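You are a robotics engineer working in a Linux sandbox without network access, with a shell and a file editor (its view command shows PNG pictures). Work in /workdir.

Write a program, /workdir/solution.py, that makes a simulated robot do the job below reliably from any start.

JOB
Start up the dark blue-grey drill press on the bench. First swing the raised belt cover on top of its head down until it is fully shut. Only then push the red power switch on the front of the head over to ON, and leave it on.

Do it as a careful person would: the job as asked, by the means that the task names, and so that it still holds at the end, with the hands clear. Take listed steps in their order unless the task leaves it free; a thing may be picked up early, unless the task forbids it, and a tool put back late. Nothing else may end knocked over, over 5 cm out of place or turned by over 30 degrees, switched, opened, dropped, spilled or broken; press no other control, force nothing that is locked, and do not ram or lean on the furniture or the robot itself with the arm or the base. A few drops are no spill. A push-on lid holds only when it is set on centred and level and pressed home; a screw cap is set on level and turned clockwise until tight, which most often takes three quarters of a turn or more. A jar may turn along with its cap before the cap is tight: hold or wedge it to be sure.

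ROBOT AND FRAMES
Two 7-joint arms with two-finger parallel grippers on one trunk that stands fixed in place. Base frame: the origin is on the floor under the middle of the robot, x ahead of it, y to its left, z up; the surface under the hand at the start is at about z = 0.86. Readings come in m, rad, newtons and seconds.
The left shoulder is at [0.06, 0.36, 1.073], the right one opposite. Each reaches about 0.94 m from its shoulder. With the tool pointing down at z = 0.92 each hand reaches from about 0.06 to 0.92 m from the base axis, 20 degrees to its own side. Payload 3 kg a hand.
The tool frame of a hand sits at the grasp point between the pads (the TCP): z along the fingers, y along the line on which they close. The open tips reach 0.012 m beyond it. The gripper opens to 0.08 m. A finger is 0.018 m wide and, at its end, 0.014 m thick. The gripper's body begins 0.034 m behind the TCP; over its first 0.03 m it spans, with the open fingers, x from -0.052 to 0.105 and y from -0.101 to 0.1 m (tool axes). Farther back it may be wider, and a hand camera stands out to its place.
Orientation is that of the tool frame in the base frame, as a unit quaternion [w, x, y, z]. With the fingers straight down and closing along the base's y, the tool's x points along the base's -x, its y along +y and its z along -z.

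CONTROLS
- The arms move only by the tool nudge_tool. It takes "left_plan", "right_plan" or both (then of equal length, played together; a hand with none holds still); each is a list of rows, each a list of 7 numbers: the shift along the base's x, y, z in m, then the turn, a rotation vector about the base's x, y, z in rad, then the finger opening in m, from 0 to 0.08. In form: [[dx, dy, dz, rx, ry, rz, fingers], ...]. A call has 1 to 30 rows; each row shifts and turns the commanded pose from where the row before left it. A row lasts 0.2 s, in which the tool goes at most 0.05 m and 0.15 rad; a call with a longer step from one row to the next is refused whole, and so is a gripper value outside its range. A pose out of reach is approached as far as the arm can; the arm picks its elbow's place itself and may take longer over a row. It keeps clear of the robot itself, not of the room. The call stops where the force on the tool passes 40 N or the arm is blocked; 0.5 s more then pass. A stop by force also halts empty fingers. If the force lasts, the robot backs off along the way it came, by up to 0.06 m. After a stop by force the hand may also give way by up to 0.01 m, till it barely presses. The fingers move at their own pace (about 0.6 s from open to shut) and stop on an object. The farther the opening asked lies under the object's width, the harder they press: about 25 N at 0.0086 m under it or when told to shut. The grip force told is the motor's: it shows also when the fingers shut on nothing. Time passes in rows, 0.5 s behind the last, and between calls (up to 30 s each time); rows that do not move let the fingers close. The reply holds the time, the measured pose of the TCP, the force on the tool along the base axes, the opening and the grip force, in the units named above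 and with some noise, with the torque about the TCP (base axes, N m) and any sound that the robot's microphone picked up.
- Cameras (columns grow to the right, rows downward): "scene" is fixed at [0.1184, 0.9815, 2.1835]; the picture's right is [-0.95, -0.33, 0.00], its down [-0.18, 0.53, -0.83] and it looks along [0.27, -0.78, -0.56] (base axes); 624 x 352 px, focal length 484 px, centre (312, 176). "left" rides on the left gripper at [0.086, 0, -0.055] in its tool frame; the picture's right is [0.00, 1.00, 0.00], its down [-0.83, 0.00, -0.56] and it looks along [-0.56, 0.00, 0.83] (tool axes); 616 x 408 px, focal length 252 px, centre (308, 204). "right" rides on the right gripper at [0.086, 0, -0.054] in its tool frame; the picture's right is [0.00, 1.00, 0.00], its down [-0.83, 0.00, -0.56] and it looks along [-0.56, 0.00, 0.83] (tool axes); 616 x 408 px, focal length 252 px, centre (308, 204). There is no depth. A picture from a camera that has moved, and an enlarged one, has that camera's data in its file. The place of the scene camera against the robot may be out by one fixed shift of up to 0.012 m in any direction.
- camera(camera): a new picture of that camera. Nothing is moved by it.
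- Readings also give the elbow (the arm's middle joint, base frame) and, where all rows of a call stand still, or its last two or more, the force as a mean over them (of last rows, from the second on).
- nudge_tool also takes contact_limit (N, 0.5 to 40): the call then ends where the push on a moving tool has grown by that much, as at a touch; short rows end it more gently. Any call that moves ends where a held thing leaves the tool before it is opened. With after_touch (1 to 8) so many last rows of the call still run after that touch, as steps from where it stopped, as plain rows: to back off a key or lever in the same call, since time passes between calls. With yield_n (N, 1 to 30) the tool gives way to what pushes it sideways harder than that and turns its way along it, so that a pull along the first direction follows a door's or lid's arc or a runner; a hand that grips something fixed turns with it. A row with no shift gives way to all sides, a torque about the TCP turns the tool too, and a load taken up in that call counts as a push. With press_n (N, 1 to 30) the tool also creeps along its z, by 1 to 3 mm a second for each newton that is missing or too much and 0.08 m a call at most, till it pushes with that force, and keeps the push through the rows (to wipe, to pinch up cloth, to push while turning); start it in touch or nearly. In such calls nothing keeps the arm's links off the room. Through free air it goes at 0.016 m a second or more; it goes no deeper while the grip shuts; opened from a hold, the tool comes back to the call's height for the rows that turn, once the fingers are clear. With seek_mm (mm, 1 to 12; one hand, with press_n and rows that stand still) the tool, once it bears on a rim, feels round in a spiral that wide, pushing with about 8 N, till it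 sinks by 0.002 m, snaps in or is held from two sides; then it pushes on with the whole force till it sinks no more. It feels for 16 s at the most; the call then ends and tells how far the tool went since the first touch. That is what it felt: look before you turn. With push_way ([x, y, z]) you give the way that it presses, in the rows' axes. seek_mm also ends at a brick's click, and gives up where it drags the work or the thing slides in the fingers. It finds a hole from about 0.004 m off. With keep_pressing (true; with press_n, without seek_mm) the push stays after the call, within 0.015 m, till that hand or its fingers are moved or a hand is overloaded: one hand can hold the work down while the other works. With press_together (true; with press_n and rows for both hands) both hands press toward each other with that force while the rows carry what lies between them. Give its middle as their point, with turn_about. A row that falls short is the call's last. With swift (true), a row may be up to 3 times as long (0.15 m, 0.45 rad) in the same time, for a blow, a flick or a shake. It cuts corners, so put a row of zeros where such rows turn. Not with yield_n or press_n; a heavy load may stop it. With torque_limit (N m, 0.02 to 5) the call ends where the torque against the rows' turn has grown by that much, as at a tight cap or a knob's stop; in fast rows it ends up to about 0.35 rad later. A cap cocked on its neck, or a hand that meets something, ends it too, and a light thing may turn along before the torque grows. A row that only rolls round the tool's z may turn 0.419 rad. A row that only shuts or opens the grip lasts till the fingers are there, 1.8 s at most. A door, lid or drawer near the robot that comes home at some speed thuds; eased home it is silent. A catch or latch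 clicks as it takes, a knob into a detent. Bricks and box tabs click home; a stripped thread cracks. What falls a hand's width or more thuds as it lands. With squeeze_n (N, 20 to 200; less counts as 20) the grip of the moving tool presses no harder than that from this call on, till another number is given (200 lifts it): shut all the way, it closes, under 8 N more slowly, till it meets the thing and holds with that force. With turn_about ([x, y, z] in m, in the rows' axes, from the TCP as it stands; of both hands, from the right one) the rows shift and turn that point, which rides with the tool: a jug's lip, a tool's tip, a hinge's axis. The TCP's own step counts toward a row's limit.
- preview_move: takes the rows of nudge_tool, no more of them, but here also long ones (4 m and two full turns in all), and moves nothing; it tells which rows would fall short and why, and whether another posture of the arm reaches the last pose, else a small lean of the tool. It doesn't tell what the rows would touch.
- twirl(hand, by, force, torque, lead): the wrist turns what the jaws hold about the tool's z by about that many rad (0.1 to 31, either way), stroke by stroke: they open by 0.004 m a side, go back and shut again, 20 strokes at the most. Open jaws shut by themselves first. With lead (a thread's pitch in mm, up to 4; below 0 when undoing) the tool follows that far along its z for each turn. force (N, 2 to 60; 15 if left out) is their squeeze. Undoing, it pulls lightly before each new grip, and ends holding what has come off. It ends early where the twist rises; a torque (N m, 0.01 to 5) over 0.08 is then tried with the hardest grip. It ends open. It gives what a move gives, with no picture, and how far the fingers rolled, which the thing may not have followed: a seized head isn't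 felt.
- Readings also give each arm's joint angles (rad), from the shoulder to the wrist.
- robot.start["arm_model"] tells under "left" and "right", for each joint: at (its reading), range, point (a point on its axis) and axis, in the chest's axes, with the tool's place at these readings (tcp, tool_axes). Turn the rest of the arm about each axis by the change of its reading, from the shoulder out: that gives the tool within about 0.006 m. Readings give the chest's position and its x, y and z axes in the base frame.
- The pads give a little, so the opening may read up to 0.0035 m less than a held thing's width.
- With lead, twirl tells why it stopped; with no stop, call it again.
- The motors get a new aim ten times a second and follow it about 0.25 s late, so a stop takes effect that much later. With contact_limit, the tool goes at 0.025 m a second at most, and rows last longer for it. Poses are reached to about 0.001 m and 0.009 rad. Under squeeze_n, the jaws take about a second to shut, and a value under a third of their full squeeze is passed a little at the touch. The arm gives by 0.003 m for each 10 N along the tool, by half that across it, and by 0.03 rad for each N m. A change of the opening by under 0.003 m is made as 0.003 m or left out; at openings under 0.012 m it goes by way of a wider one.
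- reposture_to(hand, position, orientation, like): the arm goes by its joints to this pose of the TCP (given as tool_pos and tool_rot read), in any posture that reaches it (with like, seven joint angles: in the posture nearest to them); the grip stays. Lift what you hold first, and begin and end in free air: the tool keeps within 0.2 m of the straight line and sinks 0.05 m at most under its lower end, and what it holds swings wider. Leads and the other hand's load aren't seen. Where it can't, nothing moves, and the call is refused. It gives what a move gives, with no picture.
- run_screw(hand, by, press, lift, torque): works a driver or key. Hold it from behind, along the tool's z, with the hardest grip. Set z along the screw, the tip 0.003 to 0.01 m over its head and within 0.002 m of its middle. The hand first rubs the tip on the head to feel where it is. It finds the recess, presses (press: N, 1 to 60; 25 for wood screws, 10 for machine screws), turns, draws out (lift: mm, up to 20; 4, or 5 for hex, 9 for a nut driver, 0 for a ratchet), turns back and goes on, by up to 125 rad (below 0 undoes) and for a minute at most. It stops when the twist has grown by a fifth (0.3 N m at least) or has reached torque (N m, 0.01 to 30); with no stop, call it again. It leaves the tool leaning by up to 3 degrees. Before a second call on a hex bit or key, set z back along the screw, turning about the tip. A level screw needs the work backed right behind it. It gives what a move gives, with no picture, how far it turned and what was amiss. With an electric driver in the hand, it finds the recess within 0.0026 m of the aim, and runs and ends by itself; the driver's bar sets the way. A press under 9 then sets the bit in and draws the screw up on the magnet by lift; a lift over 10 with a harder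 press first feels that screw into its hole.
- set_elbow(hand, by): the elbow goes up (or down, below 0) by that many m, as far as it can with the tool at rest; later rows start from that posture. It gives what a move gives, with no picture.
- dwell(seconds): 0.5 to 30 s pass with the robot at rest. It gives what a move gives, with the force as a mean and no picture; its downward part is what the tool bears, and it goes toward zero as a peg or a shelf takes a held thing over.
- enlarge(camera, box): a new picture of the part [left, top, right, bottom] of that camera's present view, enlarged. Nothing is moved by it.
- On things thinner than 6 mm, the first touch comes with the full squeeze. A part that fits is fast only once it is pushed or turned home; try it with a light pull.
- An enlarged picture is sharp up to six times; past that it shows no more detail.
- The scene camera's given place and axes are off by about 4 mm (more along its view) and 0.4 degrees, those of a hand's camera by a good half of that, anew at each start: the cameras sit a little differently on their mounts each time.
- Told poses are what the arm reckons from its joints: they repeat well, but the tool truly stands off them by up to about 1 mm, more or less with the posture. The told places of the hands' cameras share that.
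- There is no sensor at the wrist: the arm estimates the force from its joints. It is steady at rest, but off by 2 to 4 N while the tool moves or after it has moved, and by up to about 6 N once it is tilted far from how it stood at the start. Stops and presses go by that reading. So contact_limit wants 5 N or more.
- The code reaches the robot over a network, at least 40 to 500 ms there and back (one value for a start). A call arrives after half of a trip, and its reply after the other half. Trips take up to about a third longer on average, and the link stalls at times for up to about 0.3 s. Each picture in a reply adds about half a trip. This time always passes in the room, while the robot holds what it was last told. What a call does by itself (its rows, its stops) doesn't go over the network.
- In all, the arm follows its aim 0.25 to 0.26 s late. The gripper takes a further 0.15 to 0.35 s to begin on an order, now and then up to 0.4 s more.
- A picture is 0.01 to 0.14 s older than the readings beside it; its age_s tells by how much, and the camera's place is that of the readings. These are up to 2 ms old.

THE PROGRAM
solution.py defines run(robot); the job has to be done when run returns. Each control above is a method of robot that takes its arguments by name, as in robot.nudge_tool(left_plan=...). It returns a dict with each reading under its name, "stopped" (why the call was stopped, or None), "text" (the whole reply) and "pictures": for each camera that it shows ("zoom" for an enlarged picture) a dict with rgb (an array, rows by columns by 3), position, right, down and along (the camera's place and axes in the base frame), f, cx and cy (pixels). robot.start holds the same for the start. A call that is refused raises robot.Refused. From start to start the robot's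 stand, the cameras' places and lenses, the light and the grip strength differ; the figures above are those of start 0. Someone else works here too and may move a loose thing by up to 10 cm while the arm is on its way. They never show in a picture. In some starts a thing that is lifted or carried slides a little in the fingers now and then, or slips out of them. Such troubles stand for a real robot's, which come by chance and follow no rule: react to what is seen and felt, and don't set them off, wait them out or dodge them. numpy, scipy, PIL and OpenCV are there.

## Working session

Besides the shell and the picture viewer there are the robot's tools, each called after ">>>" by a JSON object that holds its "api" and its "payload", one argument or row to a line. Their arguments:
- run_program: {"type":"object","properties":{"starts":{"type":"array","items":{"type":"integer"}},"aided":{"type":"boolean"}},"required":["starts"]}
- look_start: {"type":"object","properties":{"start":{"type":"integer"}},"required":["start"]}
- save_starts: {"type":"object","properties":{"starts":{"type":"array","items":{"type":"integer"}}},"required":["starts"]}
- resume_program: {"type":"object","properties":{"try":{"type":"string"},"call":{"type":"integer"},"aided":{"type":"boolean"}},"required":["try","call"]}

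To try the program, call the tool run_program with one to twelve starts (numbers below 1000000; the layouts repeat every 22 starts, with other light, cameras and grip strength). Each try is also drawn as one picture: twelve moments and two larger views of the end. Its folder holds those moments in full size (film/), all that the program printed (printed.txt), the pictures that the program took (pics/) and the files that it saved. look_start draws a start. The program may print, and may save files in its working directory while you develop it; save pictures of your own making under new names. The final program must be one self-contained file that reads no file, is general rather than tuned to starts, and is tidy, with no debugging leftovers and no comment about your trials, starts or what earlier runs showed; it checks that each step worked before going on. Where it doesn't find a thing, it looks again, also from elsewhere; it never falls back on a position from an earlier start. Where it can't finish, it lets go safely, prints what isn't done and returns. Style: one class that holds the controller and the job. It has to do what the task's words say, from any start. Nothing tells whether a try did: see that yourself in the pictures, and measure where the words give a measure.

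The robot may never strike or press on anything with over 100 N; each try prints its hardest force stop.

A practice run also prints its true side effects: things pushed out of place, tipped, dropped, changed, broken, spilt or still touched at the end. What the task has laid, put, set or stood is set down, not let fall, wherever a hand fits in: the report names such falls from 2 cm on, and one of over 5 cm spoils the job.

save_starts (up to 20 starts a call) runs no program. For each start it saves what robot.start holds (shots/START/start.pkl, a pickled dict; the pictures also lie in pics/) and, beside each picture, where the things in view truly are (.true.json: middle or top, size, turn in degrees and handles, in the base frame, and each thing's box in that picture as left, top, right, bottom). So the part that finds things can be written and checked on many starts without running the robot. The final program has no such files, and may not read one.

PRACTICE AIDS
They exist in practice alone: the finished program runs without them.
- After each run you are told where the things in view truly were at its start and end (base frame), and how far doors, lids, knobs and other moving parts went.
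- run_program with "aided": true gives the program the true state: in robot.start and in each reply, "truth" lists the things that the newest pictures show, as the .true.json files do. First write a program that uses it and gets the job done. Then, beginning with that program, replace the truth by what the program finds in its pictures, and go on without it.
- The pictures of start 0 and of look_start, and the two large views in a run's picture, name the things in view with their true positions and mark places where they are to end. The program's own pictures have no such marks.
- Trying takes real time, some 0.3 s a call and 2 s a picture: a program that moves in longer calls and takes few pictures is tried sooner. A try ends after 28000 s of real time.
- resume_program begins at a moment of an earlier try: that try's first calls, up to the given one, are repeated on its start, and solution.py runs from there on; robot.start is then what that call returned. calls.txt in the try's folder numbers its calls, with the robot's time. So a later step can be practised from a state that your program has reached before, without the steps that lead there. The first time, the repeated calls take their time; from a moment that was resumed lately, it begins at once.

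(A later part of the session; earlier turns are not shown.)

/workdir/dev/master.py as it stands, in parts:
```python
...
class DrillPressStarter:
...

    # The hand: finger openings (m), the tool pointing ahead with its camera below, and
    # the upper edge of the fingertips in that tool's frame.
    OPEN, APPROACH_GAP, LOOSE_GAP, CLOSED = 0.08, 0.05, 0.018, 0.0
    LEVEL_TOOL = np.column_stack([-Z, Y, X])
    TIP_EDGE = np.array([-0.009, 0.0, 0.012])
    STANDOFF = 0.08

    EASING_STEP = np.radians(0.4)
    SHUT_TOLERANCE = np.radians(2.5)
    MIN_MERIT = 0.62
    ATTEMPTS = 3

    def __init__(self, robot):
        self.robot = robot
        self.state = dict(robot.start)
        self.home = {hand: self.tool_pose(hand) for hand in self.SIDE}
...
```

```bash
cd /workdir; sed -i 's/EASING_STEP = np.radians(0.4)/EASING_STEP = np.radians(0.3)/' dev/master.py; grep -v "# DBG" dev/master.py > solution.py; python3 -m pyflakes solution.py 2>&1 | head; awk 'length>120' solution.py; grep -n -i "dbg\|open(\|truth\|trial" solution.py; sed -n 1,190p solution.py; tail -3 solution.py
```

```text
python3.13: No module named pyflakes
"""Start the drill press: shut its belt cover, then push its power switch over to ON."""
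import itertools

import cv2
import numpy as np
from scipy.spatial.transform import Rotation

X, Y, Z = np.eye(3)


def run(robot):
    DrillPressStarter(robot).run()


class DrillPressStarter:
    """Finds the drill press with the hand cameras and works it with the nearer hand.

    The machine's frame has its origin on the switch's pivot, x into the head, y to the
    left and z up. Its place, its yaw and the cover's angle come from fitting the outline
    of its front to the edges in the pictures.
    """

    # The machine's shape (m). Faces are ((y from, to), (z from, to)). The cover and its
    # handle bar are given from the hinge, as when shut. ON is marked above the paddle.
    FRONT_X = -0.015
    TRAY = ((-0.080, 0.080), (0.073, 0.108))
    SWITCH_PLATE = ((-0.017, 0.017), (-0.031, 0.031))
    HINGE = np.array([0.0, 0.082, 0.108])
    COVER = ((-0.162, -0.002), (0.0, 0.030))
    BAR = np.array([-0.043, -0.112, 0.0135])
    BAR_LENGTH, BAR_RADIUS = 0.084, 0.005
    PADDLE_X = -0.018

    # Places for the cameras (m), in the base frame and in the machine's frame, both with
    # y counted toward the hand's own side.
    SIDE = {"left": 1, "right": -1}
    LOOKOUTS = ((0.27, 0.32, 1.45), (0.27, 0.22, 1.36), (0.27, 0.42, 1.55))
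    CLOSE_VIEWS = ((-0.27, 0.16, 0.16), (-0.30, 0.03, 0.16), (-0.28, -0.11, 0.16))

    # The hand: finger openings (m), the tool pointing ahead with its camera below, and
    # the upper edge of the fingertips in that tool's frame.
    OPEN, APPROACH_GAP, LOOSE_GAP, CLOSED = 0.08, 0.05, 0.018, 0.0
    LEVEL_TOOL = np.column_stack([-Z, Y, X])
    TIP_EDGE = np.array([-0.009, 0.0, 0.012])
    STANDOFF = 0.08

    EASING_STEP = np.radians(0.3)
    SHUT_TOLERANCE = np.radians(2.5)
    MIN_MERIT = 0.62
    ATTEMPTS = 3

    def __init__(self, robot):
        self.robot = robot
        self.state = dict(robot.start)
        self.home = {hand: self.tool_pose(hand) for hand in self.SIDE}
        self.hand = None
        self.at_machine = False
        self.origin = None
        self.axes = None
        self.cover_angle = None
        self.switch_is_on = False

    # ------------------------------------------------------------------ the job

    def run(self):
        steps = [("find the drill press", self.find_machine),
                 ("shut the belt cover", self.shut_cover),
                 ("push the switch to ON", self.switch_on)]
        for index, (_, step) in enumerate(steps):
            try:
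                step()
            except (RuntimeError, self.robot.Refused) as error:
                print(f"Not done: {', '.join(name for name, _ in steps[index:])} ({error}).")
                self.give_up()
                return
        print("Done: the belt cover is shut and the switch is ON.")

    def find_machine(self):
        """Look ahead with both hands until a red thing proves to be the machine's switch."""
        for hand in self.SIDE:
            self.tuck(hand)
        views = []
        for x, y, z in self.LOOKOUTS:
            for hand, side in self.SIDE.items():
                eye = np.array([x, side * y, z])
                views.append(self.look(hand, eye, eye + [1.0, -0.45 * side, -0.1]))
            if self.measure(views):
                break
        else:
            raise RuntimeError("no drill press in view")
        self.hand, idle = ("left", "right") if self.origin[1] > 0 else ("right", "left")
        self.tuck(idle)
        self.inspect()

    def shut_cover(self):
        """The cover counts as shut when it was felt on its seat and still looks shut once let go."""
        for _ in range(self.ATTEMPTS):
            seated = self.take_handle() and self.swing_down() and self.press_home()
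            self.withdraw(self.APPROACH_GAP)
            self.inspect()
            if seated and self.cover_angle < self.SHUT_TOLERANCE:
                return
        raise RuntimeError(f"the cover did not seat; it stands at {np.degrees(self.cover_angle):.0f} degrees")

    def switch_on(self):
        for attempt in range(self.ATTEMPTS):
            self.push_paddle(height=0.003 * attempt)
            self.withdraw(self.CLOSED)
            self.inspect()
            if self.switch_is_on:
                return
        raise RuntimeError("the switch did not stay at ON")

    def give_up(self):
        try:
            self.withdraw(self.APPROACH_GAP)
        except (RuntimeError, self.robot.Refused) as error:
            print(f"The hand could not be drawn clear ({error}).")

    def take_handle(self):
        """Grip the middle of the bar from the front, with the camera toward the hinge."""
        lifted = self.turn(-self.cover_angle * X)
        tool = self.axes @ lifted @ self.turn(np.pi / 2 * X) @ self.LEVEL_TOOL
        bar = self.to_base(self.HINGE + lifted @ self.BAR)
        return self.approach(bar, tool, self.APPROACH_GAP) and self.grip_bar()

    def grip_bar(self):
        """Shut the fingers; tell whether the bar is between them."""
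        self.set_fingers(self.CLOSED)
        return abs(self.state[f"{self.hand}_gripper_width"] - 2 * self.BAR_RADIUS) < 0.005

    def swing_down(self):
        """Lead the bar round the hinge in loose fingers, then grip it and ease the cover down."""
        margin = np.radians(6)
        rest = self.cover_angle
        if rest > 2 * margin:
            self.set_fingers(self.LOOSE_GAP)
            if self.swing(rest - margin, np.radians(2.5), self.LOOSE_GAP, force=20) or not self.grip_bar():
                return False
            rest = margin
        return self.swing(rest + margin, self.EASING_STEP, self.CLOSED, force=10)

    def press_home(self):
        """Press the gripped bar on in small turns; tell whether it came to sink no more."""
        angle = np.radians(1.5)
        free_travel = angle * np.linalg.norm(self.BAR[1:])
        for _ in range(5):
            before = self.tool_pose(self.hand)[0][2]
            self.swing(angle, self.EASING_STEP, self.CLOSED, force=30)
            if before - self.tool_pose(self.hand)[0][2] < free_travel / 3:
                return True
        return False

    def swing(self, angle, step, gap, force):
        """Turn the hand down about the hinge; tell whether it met that much force."""
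        count = int(np.ceil(angle / step))
        row = [0.0, 0.0, 0.0, *(self.axes[:, 0] * angle / count), gap]
        hinge = self.to_base(self.HINGE + self.BAR[0] * X)
        for first in range(0, count, 30):
            about = hinge - self.tool_pose(self.hand)[0]
            rows = [row] * min(30, count - first)
            if self.play(self.hand, rows, turn_about=about.tolist(), contact_limit=force):
                return True
        return False

    def push_paddle(self, height):
        """Lift the paddle with the shut fingertips, to that height over its pivot.

        The stroke slants outward as the paddle's tip does, and is taken up again if a jolt stops it.
        """
        tool = self.axes @ self.turn(np.radians(15) * Y) @ self.LEVEL_TOOL
        below = self.to_base([self.PADDLE_X + 0.003, 0.0, -0.032]) - tool @ self.TIP_EDGE
        above = self.to_base([self.PADDLE_X - 0.002, 0.0, height]) - tool @ self.TIP_EDGE
        if not self.approach(below, tool, self.CLOSED):
            return
        for _ in range(self.ATTEMPTS):
            if not self.play(self.hand, self.line(self.hand, above, tool, self.CLOSED, 0.002), contact_limit=20):
                break
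        self.play(self.hand, self.line(self.hand, below, tool, self.CLOSED, 0.01))

    def inspect(self):
        """Measure the machine from close by, and from other places if it cannot be made out."""
        for shift in (0.0, 0.03, -0.03):
            eyes = (self.CLOSE_VIEWS + shift * (Z - Y)) * [1, self.SIDE[self.hand], 1]
            aim = self.to_base([0.0, 0.0, 0.14])
            if self.measure([self.look(self.hand, self.to_base(eye), aim) for eye in eyes]):
                return
        raise RuntimeError("the machine's front cannot be made out")

    # ------------------------------------------------------------------ geometry
            slope = sum(cv2.remap(view[detail][k], u, v, cv2.INTER_LINEAR) * normal[..., k, None] for k in (0, 1))
            total = total + np.log1p(np.linalg.norm(slope, axis=-1) / 0.04).mean(axis=1)
        return total / len(views)
```

>>> {"api": "run_program", "payload": {
  "starts": [110,111,112,223,334,449,556,1004,2206,31337,77777,500021]
}}

```text
start 110: the program ran to its end; ended at 75 s after 43 calls; force stops 0; side effects: none; picture: runs/018_start110/film.png
truly, at the start (base frame, m): belt cover middle [0.755, -0.083, 1.53], turned to 60.0 degrees (shut 0.0, open 100.0); drill press switch middle [0.57, -0.145, 1.331], turned to -0.0 degrees (shut 0.0, open 50.0); drill press feed lever middle [0.67, -0.231, 1.33], turned to -0.0 degrees (shut 0.0, open 160.0); drill press quill middle [0.635, -0.145, 1.303], slid to -0.0 (shut 0.0, open 0.07); drill press chuck middle [0.635, -0.145, 1.212], turned to 0.0 degrees (shut 0.0, open 360.0); cup lid middle [0.471, -0.502, 1.032], turned -62.0 degrees; drill vise screw middle [0.503, -0.145, 1.07], turned to -0.0 degrees (shut 0.0, open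 2520.0); drill vise jaw middle [0.58, -0.145, 1.069], slid to -0.0 (shut 0.0, open 0.028); drill press table middle [0.64, -0.145, 1.041], slid to 0.06 (shut 0.0, open 0.08); paper coffee cup middle [0.579, -0.306, 0.941], turned -62.0 degrees; paper coffee cup middle [0.471, -0.502, 0.941], turned -62.0 degrees; table crank middle [0.77, -0.217, 1.068], turned to -0.0 degrees (shut -2160.0, open 720.0); tape measure middle [0.539, 0.482, 0.895], turned -50.0 degrees
truly, at the end (base frame, m): belt cover middle [0.755, -0.146, 1.47], turned to -0.0 degrees (shut 0.0, open 100.0); drill press switch middle [0.57, -0.145, 1.345], turned to 50.0 degrees (shut 0.0, open 50.0); drill press quill middle [0.635, -0.145, 1.302], slid to 0.0 (shut 0.0, open 0.07); drill press feed lever middle [0.67, -0.231, 1.33], turned to -0.0 degrees (shut 0.0, open 160.0); drill press chuck middle [0.635, -0.145, 1.212], turned to 69732.2 degrees (shut 0.0, open 360.0)
truly, parts that move: belt cover turns from 0 (shut) to 100 (open) degrees: 60 at the start, -0 to 60 on the way, -0 at the end; drill press switch turns from 0 (shut) to 50 (open) degrees: -0 at the start, -0 to 50 on the way, 50 at the end; drill press feed lever turns from 0 (shut) to 160 (open) degrees: -0 at the start, -0 to -0 on the way, -0 at the end; drill press quill slides from 0 (shut) to 70 (open) mm: -0 at the start, -0 to -0 on the way, 0 at the end; drill press chuck turns from 0 (shut) to 360 (open) degrees: 0 at the start, 0 to 69732.2 on the way, 69732.2 at the end; drill vise screw turns from 0 (shut) to 2520 (open) degrees: -0 at the start, -0 to -0 on the way, -0 at the end; drill vise jaw slides from 0 (shut) to 28 (open) mm: -0 at the start, -0 to -0 on the way, -0 at the end; drill press table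 slides from 0 (shut) to 80 (open) mm: 60 at the start, 60 to 60 on the way, 60 at the end
Done: the belt cover is shut and the switch is ON.

start 111: the program ran to its end; ended at 76 s after 43 calls; force stops 0; side effects: none; picture: runs/018_start111/film.png
truly, at the start (base frame, m): belt cover middle [0.805, -0.033, 1.53], turned to 60.0 degrees (shut 0.0, open 100.0); drill press switch middle [0.62, -0.095, 1.331], turned to -0.0 degrees (shut 0.0, open 50.0); drill press feed lever middle [0.72, -0.181, 1.33], turned to -0.0 degrees (shut 0.0, open 160.0); drill press quill middle [0.685, -0.095, 1.303], slid to -0.0 (shut 0.0, open 0.07); cup lid middle [0.521, -0.452, 1.032], turned -62.0 degrees; drill press chuck middle [0.685, -0.095, 1.212], turned to 0.0 degrees (shut 0.0, open 360.0); drill vise screw middle [0.553, -0.095, 1.07], turned to -0.0 degrees (shut 0.0, open 2520.0); drill vise jaw middle [0.63, -0.095, 1.069], slid to -0.0 (shut 0.0, open 0.028); paper coffee cup middle [0.521, -0.452, 0.941], turned -62.0 degrees; paper coffee cup middle [0.629, -0.256, 0.941], turned -62.0 degrees; drill press table middle [0.69, -0.095, 1.041], slid to 0.06 (shut 0.0, open 0.08); table crank middle [0.82, -0.167, 1.068], turned to -0.0 degrees (shut -2160.0, open 720.0); tape measure middle [0.589, 0.532, 0.895], turned -50.0 degrees
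truly, at the end (base frame, m): belt cover middle [0.805, -0.096, 1.47], turned to -0.0 degrees (shut 0.0, open 100.0); drill press switch middle [0.62, -0.095, 1.345], turned to 49.9 degrees (shut 0.0, open 50.0); drill press quill middle [0.685, -0.095, 1.302], slid to 0.0 (shut 0.0, open 0.07); drill press feed lever middle [0.72, -0.181, 1.33], turned to -0.0 degrees (shut 0.0, open 160.0); drill press chuck middle [0.685, -0.095, 1.212], turned to 70192.5 degrees (shut 0.0, open 360.0)
truly, parts that move: belt cover turns from 0 (shut) to 100 (open) degrees: 60 at the start, -0 to 61.1 on the way, -0 at the end; drill press switch turns from 0 (shut) to 50 (open) degrees: -0 at the start, -0 to 49.9 on the way, 49.9 at the end; drill press feed lever turns from 0 (shut) to 160 (open) degrees: -0 at the start, -0 to -0 on the way, -0 at the end; drill press quill slides from 0 (shut) to 70 (open) mm: -0 at the start, -0 to -0 on the way, 0 at the end; drill press chuck turns from 0 (shut) to 360 (open) degrees: 0 at the start, 0 to 70192.5 on the way, 70192.5 at the end; drill vise screw turns from 0 (shut) to 2520 (open) degrees: -0 at the start, -0 to -0 on the way, -0 at the end; drill vise jaw slides from 0 (shut) to 28 (open) mm: -0 at the start, -0 to -0 on the way, -0 at the end; drill press table slides from 0 (shut) to 80 (open) mm: 60 at the start, 60 to 60 on the way, 60 at the end
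Done: the belt cover is shut and the switch is ON.

start 112: the program ran to its end; ended at 88 s after 43 calls; force stops 0; side effects: none; picture: runs/018_start112/film.png
truly, at the start (base frame, m): belt cover middle [0.755, -0.033, 1.53], turned to 60.0 degrees (shut 0.0, open 100.0); drill press switch middle [0.57, -0.095, 1.331], turned to -0.0 degrees (shut 0.0, open 50.0); drill press feed lever middle [0.67, -0.181, 1.33], turned to -0.0 degrees (shut 0.0, open 160.0); drill press quill middle [0.635, -0.095, 1.303], slid to -0.0 (shut 0.0, open 0.07); drill press chuck middle [0.635, -0.095, 1.212], turned to 0.0 degrees (shut 0.0, open 360.0); cup lid middle [0.471, -0.452, 1.032], turned -62.0 degrees; drill vise jaw middle [0.58, -0.095, 1.069], slid to -0.0 (shut 0.0, open 0.028); drill vise screw middle [0.503, -0.095, 1.07], turned to -0.0 degrees (shut 0.0, open 2520.0); table crank middle [0.77, -0.167, 1.068], turned to -0.0 degrees (shut -2160.0, open 720.0); drill press table middle [0.64, -0.095, 1.041], slid to 0.06 (shut 0.0, open 0.08); paper coffee cup middle [0.579, -0.256, 0.941], turned -62.0 degrees; paper coffee cup middle [0.471, -0.452, 0.941], turned -62.0 degrees; tape measure middle [0.539, 0.532, 0.895], turned -50.0 degrees
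truly, at the end (base frame, m): belt cover middle [0.755, -0.096, 1.47], turned to -0.0 degrees (shut 0.0, open 100.0); drill press switch middle [0.57, -0.095, 1.345], turned to 50.0 degrees (shut 0.0, open 50.0); drill press quill middle [0.635, -0.095, 1.302], slid to 0.0 (shut 0.0, open 0.07); drill press feed lever middle [0.67, -0.181, 1.33], turned to -0.0 degrees (shut 0.0, open 160.0); drill press chuck middle [0.635, -0.095, 1.212], turned to 88276.4 degrees (shut 0.0, open 360.0)
truly, parts that move: belt cover turns from 0 (shut) to 100 (open) degrees: 60 at the start, -0 to 60 on the way, -0 at the end; drill press switch turns from 0 (shut) to 50 (open) degrees: -0 at the start, -0 to 50 on the way, 50 at the end; drill press feed lever turns from 0 (shut) to 160 (open) degrees: -0 at the start, -0 to -0 on the way, -0 at the end; drill press quill slides from 0 (shut) to 70 (open) mm: -0 at the start, -0 to -0 on the way, 0 at the end; drill press chuck turns from 0 (shut) to 360 (open) degrees: 0 at the start, 0 to 88276.4 on the way, 88276.4 at the end; drill vise jaw slides from 0 (shut) to 28 (open) mm: -0 at the start, -0 to -0 on the way, -0 at the end; drill vise screw turns from 0 (shut) to 2520 (open) degrees: -0 at the start, -0 to -0 on the way, -0 at the end; table crank turns from -2160 (shut) to 720 (open) degrees: -0 at the start, -0 to -0 on the way, -0 at the end
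Done: the belt cover is shut and the switch is ON.

start 223: the program ran to its end; ended at 81 s after 43 calls; force stops 0; side effects: none; picture: runs/018_start223/film.png
truly, at the start (base frame, m): belt cover middle [0.755, -0.083, 1.53], turned to 60.0 degrees (shut 0.0, open 100.0); drill press switch middle [0.57, -0.145, 1.331], turned to -0.0 degrees (shut 0.0, open 50.0); drill press feed lever middle [0.67, -0.231, 1.33], turned to -0.0 degrees (shut 0.0, open 160.0); drill press quill middle [0.635, -0.145, 1.303], slid to -0.0 (shut 0.0, open 0.07); drill press chuck middle [0.635, -0.145, 1.212], turned to 0.0 degrees (shut 0.0, open 360.0); cup lid middle [0.471, -0.502, 1.032], turned -62.0 degrees; drill vise screw middle [0.503, -0.145, 1.07], turned to -0.0 degrees (shut 0.0, open 2520.0); drill vise jaw middle [0.58, -0.145, 1.069], slid to -0.0 (shut 0.0, open 0.028); drill press table middle [0.64, -0.145, 1.041], slid to 0.06 (shut 0.0, open 0.08); paper coffee cup middle [0.579, -0.306, 0.941], turned -62.0 degrees; paper coffee cup middle [0.471, -0.502, 0.941], turned -62.0 degrees; table crank middle [0.77, -0.217, 1.068], turned to -0.0 degrees (shut -2160.0, open 720.0); tape measure middle [0.539, 0.482, 0.895], turned -50.0 degrees
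truly, at the end (base frame, m): belt cover middle [0.755, -0.146, 1.47], turned to -0.0 degrees (shut 0.0, open 100.0); drill press switch middle [0.57, -0.145, 1.345], turned to 50.0 degrees (shut 0.0, open 50.0); drill press quill middle [0.635, -0.145, 1.302], slid to 0.0 (shut 0.0, open 0.07); drill press feed lever middle [0.67, -0.231, 1.33], turned to -0.0 degrees (shut 0.0, open 160.0); drill press chuck middle [0.635, -0.145, 1.212], turned to 82686.8 degrees (shut 0.0, open 360.0)
truly, parts that move: belt cover turns from 0 (shut) to 100 (open) degrees: 60 at the start, -0 to 60 on the way, -0 at the end; drill press switch turns from 0 (shut) to 50 (open) degrees: -0 at the start, -0 to 50 on the way, 50 at the end; drill press feed lever turns from 0 (shut) to 160 (open) degrees: -0 at the start, -0 to -0 on the way, -0 at the end; drill press quill slides from 0 (shut) to 70 (open) mm: -0 at the start, -0 to -0 on the way, 0 at the end; drill press chuck turns from 0 (shut) to 360 (open) degrees: 0 at the start, 0 to 82686.8 on the way, 82686.8 at the end; drill vise screw turns from 0 (shut) to 2520 (open) degrees: -0 at the start, -0 to -0 on the way, -0 at the end; drill vise jaw slides from 0 (shut) to 28 (open) mm: -0 at the start, -0 to -0 on the way, -0 at the end; drill press table slides from 0 (shut) to 80 (open) mm: 60 at the start, 60 to 60 on the way, 60 at the end
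Done: the belt cover is shut and the switch is ON.

start 334: the program ran to its end; ended at 75 s after 43 calls; force stops 0; side effects: none; picture: runs/018_start334/film.png
truly, at the start (base frame, m): belt cover middle [0.805, -0.033, 1.53], turned to 60.0 degrees (shut 0.0, open 100.0); drill press switch middle [0.62, -0.095, 1.331], turned to -0.0 degrees (shut 0.0, open 50.0); drill press feed lever middle [0.72, -0.181, 1.33], turned to -0.0 degrees (shut 0.0, open 160.0); drill press quill middle [0.685, -0.095, 1.303], slid to -0.0 (shut 0.0, open 0.07); cup lid middle [0.521, -0.452, 1.032], turned -62.0 degrees; drill press chuck middle [0.685, -0.095, 1.212], turned to 0.0 degrees (shut 0.0, open 360.0); drill vise screw middle [0.553, -0.095, 1.07], turned to -0.0 degrees (shut 0.0, open 2520.0); drill vise jaw middle [0.63, -0.095, 1.069], slid to -0.0 (shut 0.0, open 0.028); paper coffee cup middle [0.521, -0.452, 0.941], turned -62.0 degrees; paper coffee cup middle [0.629, -0.256, 0.941], turned -62.0 degrees; drill press table middle [0.69, -0.095, 1.041], slid to 0.06 (shut 0.0, open 0.08); table crank middle [0.82, -0.167, 1.068], turned to -0.0 degrees (shut -2160.0, open 720.0); tape measure middle [0.589, 0.532, 0.895], turned -50.0 degrees
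truly, at the end (base frame, m): belt cover middle [0.805, -0.096, 1.47], turned to -0.0 degrees (shut 0.0, open 100.0); drill press switch middle [0.62, -0.095, 1.345], turned to 50.0 degrees (shut 0.0, open 50.0); drill press quill middle [0.685, -0.095, 1.302], slid to 0.0 (shut 0.0, open 0.07); drill press feed lever middle [0.72, -0.181, 1.33], turned to -0.0 degrees (shut 0.0, open 160.0); drill press chuck middle [0.685, -0.095, 1.212], turned to 69798.0 degrees (shut 0.0, open 360.0)
truly, parts that move: belt cover turns from 0 (shut) to 100 (open) degrees: 60 at the start, -0 to 60 on the way, -0 at the end; drill press switch turns from 0 (shut) to 50 (open) degrees: -0 at the start, -0 to 50 on the way, 50 at the end; drill press feed lever turns from 0 (shut) to 160 (open) degrees: -0 at the start, -0 to -0 on the way, -0 at the end; drill press quill slides from 0 (shut) to 70 (open) mm: -0 at the start, -0 to -0 on the way, 0 at the end; drill press chuck turns from 0 (shut) to 360 (open) degrees: 0 at the start, 0 to 69798 on the way, 69798 at the end; drill vise screw turns from 0 (shut) to 2520 (open) degrees: -0 at the start, -0 to -0 on the way, -0 at the end; drill vise jaw slides from 0 (shut) to 28 (open) mm: -0 at the start, -0 to -0 on the way, -0 at the end; drill press table slides from 0 (shut) to 80 (open) mm: 60 at the start, 60 to 60 on the way, 60 at the end
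Done: the belt cover is shut and the switch is ON.

start 449: the program ran to its end; ended at 86 s after 43 calls; force stops 0; side effects: none; picture: runs/018_start449/film.png
truly, at the start (base frame, m): belt cover middle [0.755, -0.083, 1.53], turned to 60.0 degrees (shut 0.0, open 100.0); drill press switch middle [0.57, -0.145, 1.331], turned to -0.0 degrees (shut 0.0, open 50.0); drill press feed lever middle [0.67, -0.231, 1.33], turned to -0.0 degrees (shut 0.0, open 160.0); drill press quill middle [0.635, -0.145, 1.303], slid to -0.0 (shut 0.0, open 0.07); drill press chuck middle [0.635, -0.145, 1.212], turned to 0.0 degrees (shut 0.0, open 360.0); cup lid middle [0.471, -0.502, 1.032], turned -62.0 degrees; drill vise screw middle [0.503, -0.145, 1.07], turned to -0.0 degrees (shut 0.0, open 2520.0); drill vise jaw middle [0.58, -0.145, 1.069], slid to -0.0 (shut 0.0, open 0.028); drill press table middle [0.64, -0.145, 1.041], slid to 0.06 (shut 0.0, open 0.08); paper coffee cup middle [0.579, -0.306, 0.941], turned -62.0 degrees; paper coffee cup middle [0.471, -0.502, 0.941], turned -62.0 degrees; table crank middle [0.77, -0.217, 1.068], turned to -0.0 degrees (shut -2160.0, open 720.0); tape measure middle [0.539, 0.482, 0.895], turned -50.0 degrees
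truly, at the end (base frame, m): belt cover middle [0.755, -0.146, 1.47], turned to -0.0 degrees (shut 0.0, open 100.0); drill press switch middle [0.57, -0.145, 1.345], turned to 50.0 degrees (shut 0.0, open 50.0); drill press quill middle [0.635, -0.145, 1.302], slid to 0.0 (shut 0.0, open 0.07); drill press feed lever middle [0.67, -0.231, 1.33], turned to -0.0 degrees (shut 0.0, open 160.0); drill press chuck middle [0.635, -0.145, 1.212], turned to 89986.1 degrees (shut 0.0, open 360.0)
truly, parts that move: belt cover turns from 0 (shut) to 100 (open) degrees: 60 at the start, -0 to 60 on the way, -0 at the end; drill press switch turns from 0 (shut) to 50 (open) degrees: -0 at the start, -0 to 50 on the way, 50 at the end; drill press feed lever turns from 0 (shut) to 160 (open) degrees: -0 at the start, -0 to -0 on the way, -0 at the end; drill press quill slides from 0 (shut) to 70 (open) mm: -0 at the start, -0 to -0 on the way, 0 at the end; drill press chuck turns from 0 (shut) to 360 (open) degrees: 0 at the start, 0 to 89986.1 on the way, 89986.1 at the end; drill vise screw turns from 0 (shut) to 2520 (open) degrees: -0 at the start, -0 to -0 on the way, -0 at the end; drill vise jaw slides from 0 (shut) to 28 (open) mm: -0 at the start, -0 to -0 on the way, -0 at the end; drill press table slides from 0 (shut) to 80 (open) mm: 60 at the start, 60 to 60 on the way, 60 at the end
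Done: the belt cover is shut and the switch is ON.

start 556: the program ran to its end; ended at 90 s after 43 calls; force stops 0; side effects: none; picture: runs/018_start556/film.png
truly, at the start (base frame, m): belt cover middle [0.755, -0.083, 1.53], turned to 60.0 degrees (shut 0.0, open 100.0); drill press switch middle [0.57, -0.145, 1.331], turned to -0.0 degrees (shut 0.0, open 50.0); drill press feed lever middle [0.67, -0.231, 1.33], turned to -0.0 degrees (shut 0.0, open 160.0); drill press quill middle [0.635, -0.145, 1.303], slid to -0.0 (shut 0.0, open 0.07); drill press chuck middle [0.635, -0.145, 1.212], turned to 0.0 degrees (shut 0.0, open 360.0); cup lid middle [0.471, -0.502, 1.032], turned -62.0 degrees; drill vise screw middle [0.503, -0.145, 1.07], turned to -0.0 degrees (shut 0.0, open 2520.0); drill vise jaw middle [0.58, -0.145, 1.069], slid to -0.0 (shut 0.0, open 0.028); drill press table middle [0.64, -0.145, 1.041], slid to 0.06 (shut 0.0, open 0.08); paper coffee cup middle [0.579, -0.306, 0.941], turned -62.0 degrees; paper coffee cup middle [0.471, -0.502, 0.941], turned -62.0 degrees; table crank middle [0.77, -0.217, 1.068], turned to -0.0 degrees (shut -2160.0, open 720.0); tape measure middle [0.539, 0.482, 0.895], turned -50.0 degrees
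truly, at the end (base frame, m): belt cover middle [0.755, -0.146, 1.47], turned to -0.0 degrees (shut 0.0, open 100.0); drill press switch middle [0.57, -0.145, 1.345], turned to 49.9 degrees (shut 0.0, open 50.0); drill press quill middle [0.635, -0.145, 1.302], slid to 0.0 (shut 0.0, open 0.07); drill press feed lever middle [0.67, -0.231, 1.33], turned to -0.0 degrees (shut 0.0, open 160.0); drill press chuck middle [0.635, -0.145, 1.212], turned to 92024.6 degrees (shut 0.0, open 360.0)
truly, parts that move: belt cover turns from 0 (shut) to 100 (open) degrees: 60 at the start, -0 to 60 on the way, -0 at the end; drill press switch turns from 0 (shut) to 50 (open) degrees: -0 at the start, -0 to 49.9 on the way, 49.9 at the end; drill press feed lever turns from 0 (shut) to 160 (open) degrees: -0 at the start, -0 to -0 on the way, -0 at the end; drill press quill slides from 0 (shut) to 70 (open) mm: -0 at the start, -0 to -0 on the way, 0 at the end; drill press chuck turns from 0 (shut) to 360 (open) degrees: 0 at the start, 0 to 92024.6 on the way, 92024.6 at the end; drill vise screw turns from 0 (shut) to 2520 (open) degrees: -0 at the start, -0 to -0 on the way, -0 at the end; drill vise jaw slides from 0 (shut) to 28 (open) mm: -0 at the start, -0 to -0 on the way, -0 at the end; drill press table slides from 0 (shut) to 80 (open) mm: 60 at the start, 60 to 60 on the way, 60 at the end
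Done: the belt cover is shut and the switch is ON.

start 1004: the program ran to its end; ended at 77 s after 43 calls; force stops 0; side effects: none; picture: runs/018_start1004/film.png
truly, at the start (base frame, m): belt cover middle [0.755, -0.033, 1.53], turned to 60.0 degrees (shut 0.0, open 100.0); drill press switch middle [0.57, -0.095, 1.331], turned to -0.0 degrees (shut 0.0, open 50.0); drill press feed lever middle [0.67, -0.181, 1.33], turned to -0.0 degrees (shut 0.0, open 160.0); drill press chuck middle [0.635, -0.095, 1.212], turned to 0.0 degrees (shut 0.0, open 360.0); cup lid middle [0.471, -0.452, 1.032], turned -62.0 degrees; drill vise jaw middle [0.58, -0.095, 1.069], slid to -0.0 (shut 0.0, open 0.028); drill vise screw middle [0.503, -0.095, 1.07], turned to -0.0 degrees (shut 0.0, open 2520.0); table crank middle [0.77, -0.167, 1.068], turned to -0.0 degrees (shut -2160.0, open 720.0); drill press table middle [0.64, -0.095, 1.041], slid to 0.06 (shut 0.0, open 0.08); paper coffee cup middle [0.579, -0.256, 0.941], turned -62.0 degrees; paper coffee cup middle [0.471, -0.452, 0.941], turned -62.0 degrees; tape measure middle [0.539, 0.532, 0.895], turned -50.0 degrees
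truly, at the end (base frame, m): belt cover middle [0.755, -0.096, 1.47], turned to -0.0 degrees (shut 0.0, open 100.0); drill press switch middle [0.57, -0.095, 1.345], turned to 49.9 degrees (shut 0.0, open 50.0); drill press quill middle [0.635, -0.095, 1.302], slid to 0.0 (shut 0.0, open 0.07); drill press feed lever middle [0.67, -0.181, 1.33], turned to -0.0 degrees (shut 0.0, open 160.0); drill press chuck middle [0.635, -0.095, 1.212], turned to 70587.1 degrees (shut 0.0, open 360.0)
truly, parts that move: belt cover turns from 0 (shut) to 100 (open) degrees: 60 at the start, -0 to 60.2 on the way, -0 at the end; drill press switch turns from 0 (shut) to 50 (open) degrees: -0 at the start, -0 to 49.9 on the way, 49.9 at the end; drill press feed lever turns from 0 (shut) to 160 (open) degrees: -0 at the start, -0 to -0 on the way, -0 at the end; drill press chuck turns from 0 (shut) to 360 (open) degrees: 0 at the start, 0 to 70587.1 on the way, 70587.1 at the end; drill vise jaw slides from 0 (shut) to 28 (open) mm: -0 at the start, -0 to -0 on the way, -0 at the end; drill vise screw turns from 0 (shut) to 2520 (open) degrees: -0 at the start, -0 to -0 on the way, -0 at the end; table crank turns from -2160 (shut) to 720 (open) degrees: -0 at the start, -0 to -0 on the way, -0 at the end; drill press table slides from 0 (shut) to 80 (open) mm: 60 at the start, 60 to 60 on the way, 60 at the end
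Done: the belt cover is shut and the switch is ON.

start 2206: the program ran to its end; ended at 75 s after 43 calls; force stops 0; side effects: none; picture: runs/018_start2206/film.png
truly, at the start (base frame, m): belt cover middle [0.755, -0.083, 1.53], turned to 60.0 degrees (shut 0.0, open 100.0); drill press switch middle [0.57, -0.145, 1.331], turned to -0.0 degrees (shut 0.0, open 50.0); drill press feed lever middle [0.67, -0.231, 1.33], turned to -0.0 degrees (shut 0.0, open 160.0); drill press quill middle [0.635, -0.145, 1.303], slid to -0.0 (shut 0.0, open 0.07); drill press chuck middle [0.635, -0.145, 1.212], turned to 0.0 degrees (shut 0.0, open 360.0); cup lid middle [0.471, -0.502, 1.032], turned -62.0 degrees; drill vise screw middle [0.503, -0.145, 1.07], turned to -0.0 degrees (shut 0.0, open 2520.0); drill vise jaw middle [0.58, -0.145, 1.069], slid to -0.0 (shut 0.0, open 0.028); drill press table middle [0.64, -0.145, 1.041], slid to 0.06 (shut 0.0, open 0.08); paper coffee cup middle [0.579, -0.306, 0.941], turned -62.0 degrees; paper coffee cup middle [0.471, -0.502, 0.941], turned -62.0 degrees; table crank middle [0.77, -0.217, 1.068], turned to -0.0 degrees (shut -2160.0, open 720.0); tape measure middle [0.539, 0.482, 0.895], turned -50.0 degrees
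truly, at the end (base frame, m): belt cover middle [0.755, -0.146, 1.47], turned to -0.0 degrees (shut 0.0, open 100.0); drill press switch middle [0.57, -0.145, 1.345], turned to 49.9 degrees (shut 0.0, open 50.0); drill press quill middle [0.635, -0.145, 1.302], slid to 0.0 (shut 0.0, open 0.07); drill press feed lever middle [0.67, -0.231, 1.33], turned to -0.0 degrees (shut 0.0, open 160.0); drill press chuck middle [0.635, -0.145, 1.212], turned to 71441.9 degrees (shut 0.0, open 360.0)
truly, parts that move: belt cover turns from 0 (shut) to 100 (open) degrees: 60 at the start, -0 to 60 on the way, -0 at the end; drill press switch turns from 0 (shut) to 50 (open) degrees: -0 at the start, -0 to 49.9 on the way, 49.9 at the end; drill press feed lever turns from 0 (shut) to 160 (open) degrees: -0 at the start, -0 to -0 on the way, -0 at the end; drill press quill slides from 0 (shut) to 70 (open) mm: -0 at the start, -0 to -0 on the way, 0 at the end; drill press chuck turns from 0 (shut) to 360 (open) degrees: 0 at the start, 0 to 71441.9 on the way, 71441.9 at the end; drill vise screw turns from 0 (shut) to 2520 (open) degrees: -0 at the start, -0 to -0 on the way, -0 at the end; drill vise jaw slides from 0 (shut) to 28 (open) mm: -0 at the start, -0 to -0 on the way, -0 at the end; drill press table slides from 0 (shut) to 80 (open) mm: 60 at the start, 60 to 60 on the way, 60 at the end
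Done: the belt cover is shut and the switch is ON.

start 31337: the program ran to its end; ended at 80 s after 43 calls; force stops 0; side effects: none; picture: runs/018_start31337/film.png
truly, at the start (base frame, m): belt cover middle [0.755, -0.083, 1.53], turned to 60.0 degrees (shut 0.0, open 100.0); drill press switch middle [0.57, -0.145, 1.331], turned to -0.0 degrees (shut 0.0, open 50.0); drill press feed lever middle [0.67, -0.231, 1.33], turned to -0.0 degrees (shut 0.0, open 160.0); drill press quill middle [0.635, -0.145, 1.303], slid to -0.0 (shut 0.0, open 0.07); drill press chuck middle [0.635, -0.145, 1.212], turned to 0.0 degrees (shut 0.0, open 360.0); cup lid middle [0.471, -0.502, 1.032], turned -62.0 degrees; drill vise screw middle [0.503, -0.145, 1.07], turned to -0.0 degrees (shut 0.0, open 2520.0); drill vise jaw middle [0.58, -0.145, 1.069], slid to -0.0 (shut 0.0, open 0.028); drill press table middle [0.64, -0.145, 1.041], slid to 0.06 (shut 0.0, open 0.08); paper coffee cup middle [0.579, -0.306, 0.941], turned -62.0 degrees; paper coffee cup middle [0.471, -0.502, 0.941], turned -62.0 degrees; table crank middle [0.77, -0.217, 1.068], turned to -0.0 degrees (shut -2160.0, open 720.0); tape measure middle [0.539, 0.482, 0.895], turned -50.0 degrees
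truly, at the end (base frame, m): belt cover middle [0.755, -0.146, 1.47], turned to -0.0 degrees (shut 0.0, open 100.0); drill press switch middle [0.57, -0.145, 1.345], turned to 49.9 degrees (shut 0.0, open 50.0); drill press quill middle [0.635, -0.145, 1.302], slid to 0.0 (shut 0.0, open 0.07); drill press feed lever middle [0.67, -0.231, 1.33], turned to -0.0 degrees (shut 0.0, open 160.0); drill press chuck middle [0.635, -0.145, 1.212], turned to 79530.4 degrees (shut 0.0, open 360.0)
truly, parts that move: belt cover turns from 0 (shut) to 100 (open) degrees: 60 at the start, -0 to 60 on the way, -0 at the end; drill press switch turns from 0 (shut) to 50 (open) degrees: -0 at the start, -0 to 49.9 on the way, 49.9 at the end; drill press feed lever turns from 0 (shut) to 160 (open) degrees: -0 at the start, -0 to -0 on the way, -0 at the end; drill press quill slides from 0 (shut) to 70 (open) mm: -0 at the start, -0 to -0 on the way, 0 at the end; drill press chuck turns from 0 (shut) to 360 (open) degrees: 0 at the start, 0 to 79530.4 on the way, 79530.4 at the end; drill vise screw turns from 0 (shut) to 2520 (open) degrees: -0 at the start, -0 to -0 on the way, -0 at the end; drill vise jaw slides from 0 (shut) to 28 (open) mm: -0 at the start, -0 to -0 on the way, -0 at the end; drill press table slides from 0 (shut) to 80 (open) mm: 60 at the start, 60 to 60 on the way, 60 at the end
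Done: the belt cover is shut and the switch is ON.

start 77777: the program ran to its end; ended at 78 s after 43 calls; force stops 0; side effects: none; picture: runs/018_start77777/film.png
truly, at the start (base frame, m): belt cover middle [0.805, -0.033, 1.53], turned to 60.0 degrees (shut 0.0, open 100.0); drill press switch middle [0.62, -0.095, 1.331], turned to -0.0 degrees (shut 0.0, open 50.0); drill press feed lever middle [0.72, -0.181, 1.33], turned to -0.0 degrees (shut 0.0, open 160.0); drill press quill middle [0.685, -0.095, 1.303], slid to -0.0 (shut 0.0, open 0.07); cup lid middle [0.521, -0.452, 1.032], turned -62.0 degrees; drill press chuck middle [0.685, -0.095, 1.212], turned to 0.0 degrees (shut 0.0, open 360.0); drill vise screw middle [0.553, -0.095, 1.07], turned to -0.0 degrees (shut 0.0, open 2520.0); drill vise jaw middle [0.63, -0.095, 1.069], slid to -0.0 (shut 0.0, open 0.028); paper coffee cup middle [0.521, -0.452, 0.941], turned -62.0 degrees; paper coffee cup middle [0.629, -0.256, 0.941], turned -62.0 degrees; drill press table middle [0.69, -0.095, 1.041], slid to 0.06 (shut 0.0, open 0.08); table crank middle [0.82, -0.167, 1.068], turned to -0.0 degrees (shut -2160.0, open 720.0); tape measure middle [0.589, 0.532, 0.895], turned -50.0 degrees
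truly, at the end (base frame, m): belt cover middle [0.805, -0.096, 1.47], turned to -0.0 degrees (shut 0.0, open 100.0); drill press switch middle [0.62, -0.095, 1.345], turned to 50.0 degrees (shut 0.0, open 50.0); drill press quill middle [0.685, -0.095, 1.302], slid to 0.0 (shut 0.0, open 0.07); drill press feed lever middle [0.72, -0.181, 1.33], turned to -0.0 degrees (shut 0.0, open 160.0); drill press chuck middle [0.685, -0.095, 1.212], turned to 74993.0 degrees (shut 0.0, open 360.0)
truly, parts that move: belt cover turns from 0 (shut) to 100 (open) degrees: 60 at the start, -0 to 60.7 on the way, -0 at the end; drill press switch turns from 0 (shut) to 50 (open) degrees: -0 at the start, -0 to 50 on the way, 50 at the end; drill press feed lever turns from 0 (shut) to 160 (open) degrees: -0 at the start, -0 to -0 on the way, -0 at the end; drill press quill slides from 0 (shut) to 70 (open) mm: -0 at the start, -0 to -0 on the way, 0 at the end; drill press chuck turns from 0 (shut) to 360 (open) degrees: 0 at the start, 0 to 74993 on the way, 74993 at the end; drill vise screw turns from 0 (shut) to 2520 (open) degrees: -0 at the start, -0 to -0 on the way, -0 at the end; drill vise jaw slides from 0 (shut) to 28 (open) mm: -0 at the start, -0 to -0 on the way, -0 at the end; drill press table slides from 0 (shut) to 80 (open) mm: 60 at the start, 60 to 60 on the way, 60 at the end
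Done: the belt cover is shut and the switch is ON.

start 500021: the program ran to its end; ended at 74 s after 43 calls; force stops 0; side effects: none; picture: runs/018_start500021/film.png
truly, at the start (base frame, m): belt cover middle [0.755, -0.033, 1.53], turned to 60.0 degrees (shut 0.0, open 100.0); drill press switch middle [0.57, -0.095, 1.331], turned to -0.0 degrees (shut 0.0, open 50.0); drill press feed lever middle [0.67, -0.181, 1.33], turned to -0.0 degrees (shut 0.0, open 160.0); drill press quill middle [0.635, -0.095, 1.303], slid to -0.0 (shut 0.0, open 0.07); drill press chuck middle [0.635, -0.095, 1.212], turned to 0.0 degrees (shut 0.0, open 360.0); cup lid middle [0.471, -0.452, 1.032], turned -62.0 degrees; drill vise jaw middle [0.58, -0.095, 1.069], slid to -0.0 (shut 0.0, open 0.028); drill vise screw middle [0.503, -0.095, 1.07], turned to -0.0 degrees (shut 0.0, open 2520.0); table crank middle [0.77, -0.167, 1.068], turned to -0.0 degrees (shut -2160.0, open 720.0); drill press table middle [0.64, -0.095, 1.041], slid to 0.06 (shut 0.0, open 0.08); paper coffee cup middle [0.579, -0.256, 0.941], turned -62.0 degrees; paper coffee cup middle [0.471, -0.452, 0.941], turned -62.0 degrees; tape measure middle [0.539, 0.532, 0.895], turned -50.0 degrees
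truly, at the end (base frame, m): belt cover middle [0.755, -0.096, 1.47], turned to -0.0 degrees (shut 0.0, open 100.0); drill press switch middle [0.57, -0.095, 1.345], turned to 49.9 degrees (shut 0.0, open 50.0); drill press quill middle [0.635, -0.095, 1.302], slid to 0.0 (shut 0.0, open 0.07); drill press feed lever middle [0.67, -0.181, 1.33], turned to -0.0 degrees (shut 0.0, open 160.0); drill press chuck middle [0.635, -0.095, 1.212], turned to 71178.9 degrees (shut 0.0, open 360.0)
truly, parts that move: belt cover turns from 0 (shut) to 100 (open) degrees: 60 at the start, -0 to 60.1 on the way, -0 at the end; drill press switch turns from 0 (shut) to 50 (open) degrees: -0 at the start, -0 to 49.9 on the way, 49.9 at the end; drill press feed lever turns from 0 (shut) to 160 (open) degrees: -0 at the start, -0 to -0 on the way, -0 at the end; drill press quill slides from 0 (shut) to 70 (open) mm: -0 at the start, -0 to -0 on the way, 0 at the end; drill press chuck turns from 0 (shut) to 360 (open) degrees: 0 at the start, 0 to 71178.9 on the way, 71178.9 at the end; drill vise jaw slides from 0 (shut) to 28 (open) mm: -0 at the start, -0 to -0 on the way, -0 at the end; drill vise screw turns from 0 (shut) to 2520 (open) degrees: -0 at the start, -0 to -0 on the way, -0 at the end; table crank turns from -2160 (shut) to 720 (open) degrees: -0 at the start, -0 to -0 on the way, -0 at the end
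Done: the belt cover is shut and the switch is ON.
```

View /workdir/runs/018_start449/film.png

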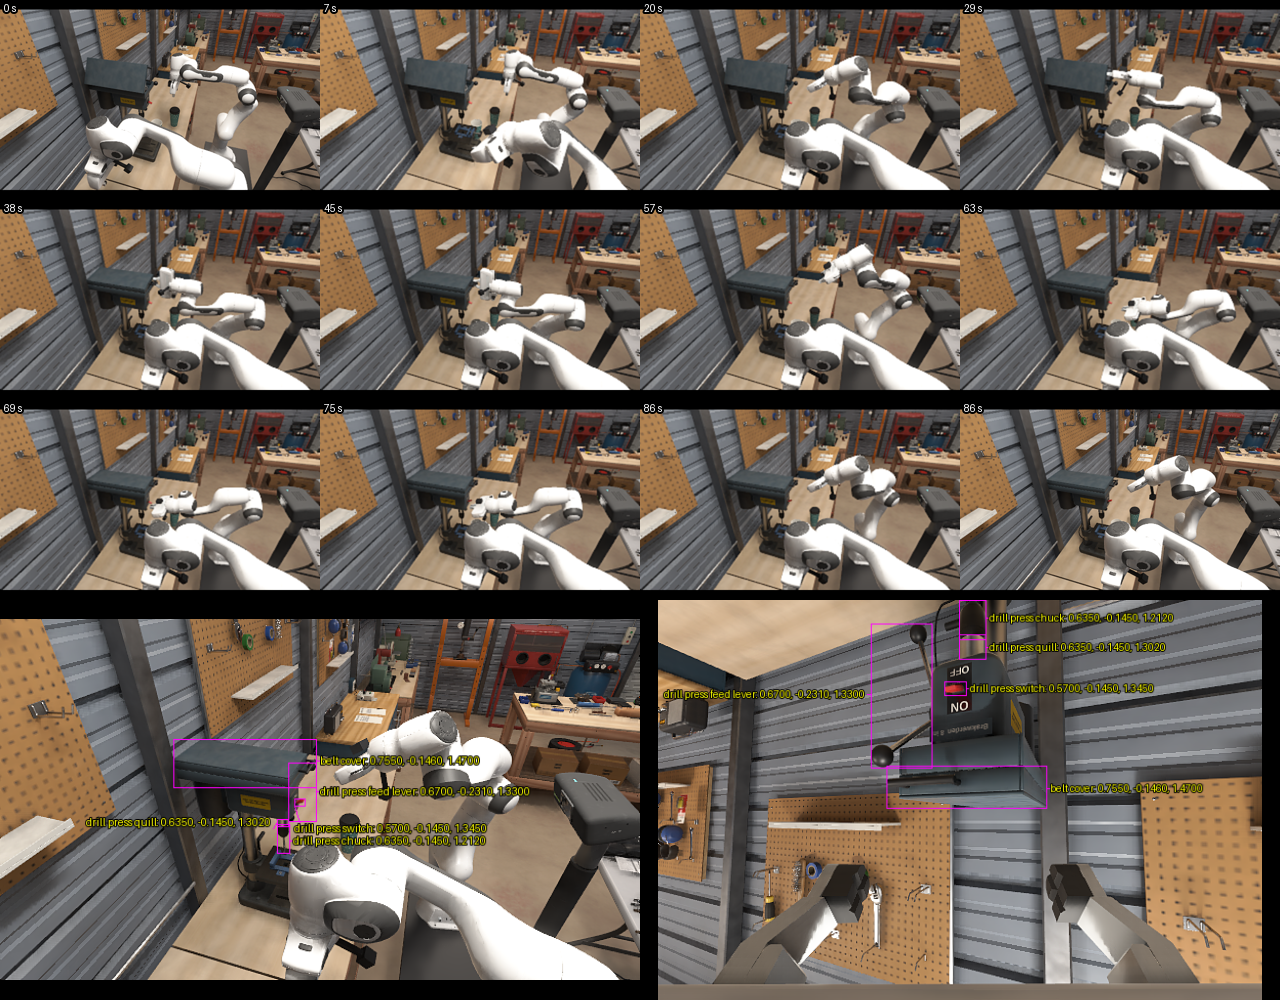

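```bash
cd /workdir; ls runs/018_start449 runs/018_start449/pics | head -70; grep -il "thud" -r runs/018_start* | head; cat runs/018_start449/printed.txt; python3 - <<'EOF'
from PIL import Image
import glob
ims=[]
for d in sorted(glob.glob('/workdir/runs/018_start*')):
    p=sorted(glob.glob(d+'/pics/*_right.png'))[-2]
    im=Image.open(p).convert('RGB').crop((188,94,428,374)).rotate(180)
    ims.append(im)
W,H=ims[0].size
S=Image.new('RGB',(W*6,H*2))
for i,im in enumerate(ims): S.paste(im,((i%6)*W,(i//6)*H))
S.save('/workdir/dev/final_sheet.png')
EOF
```

```text
runs/018_start449:
calls.txt
film
film.png
pics
printed.txt
solution.py

runs/018_start449/pics:
000_left.json
000_left.png
000_right.json
000_right.png
000_scene.json
000_scene.png
005_left.json
005_left.png
007_right.json
007_right.png
011_right.json
011_right.png
013_right.json
013_right.png
016_right.json
016_right.png
033_right.json
033_right.png
036_right.json
036_right.png
038_right.json
038_right.png
051_right.json
051_right.png
053_right.json
053_right.png
055_right.json
055_right.png
Done: the belt cover is shut and the switch is ON.
```

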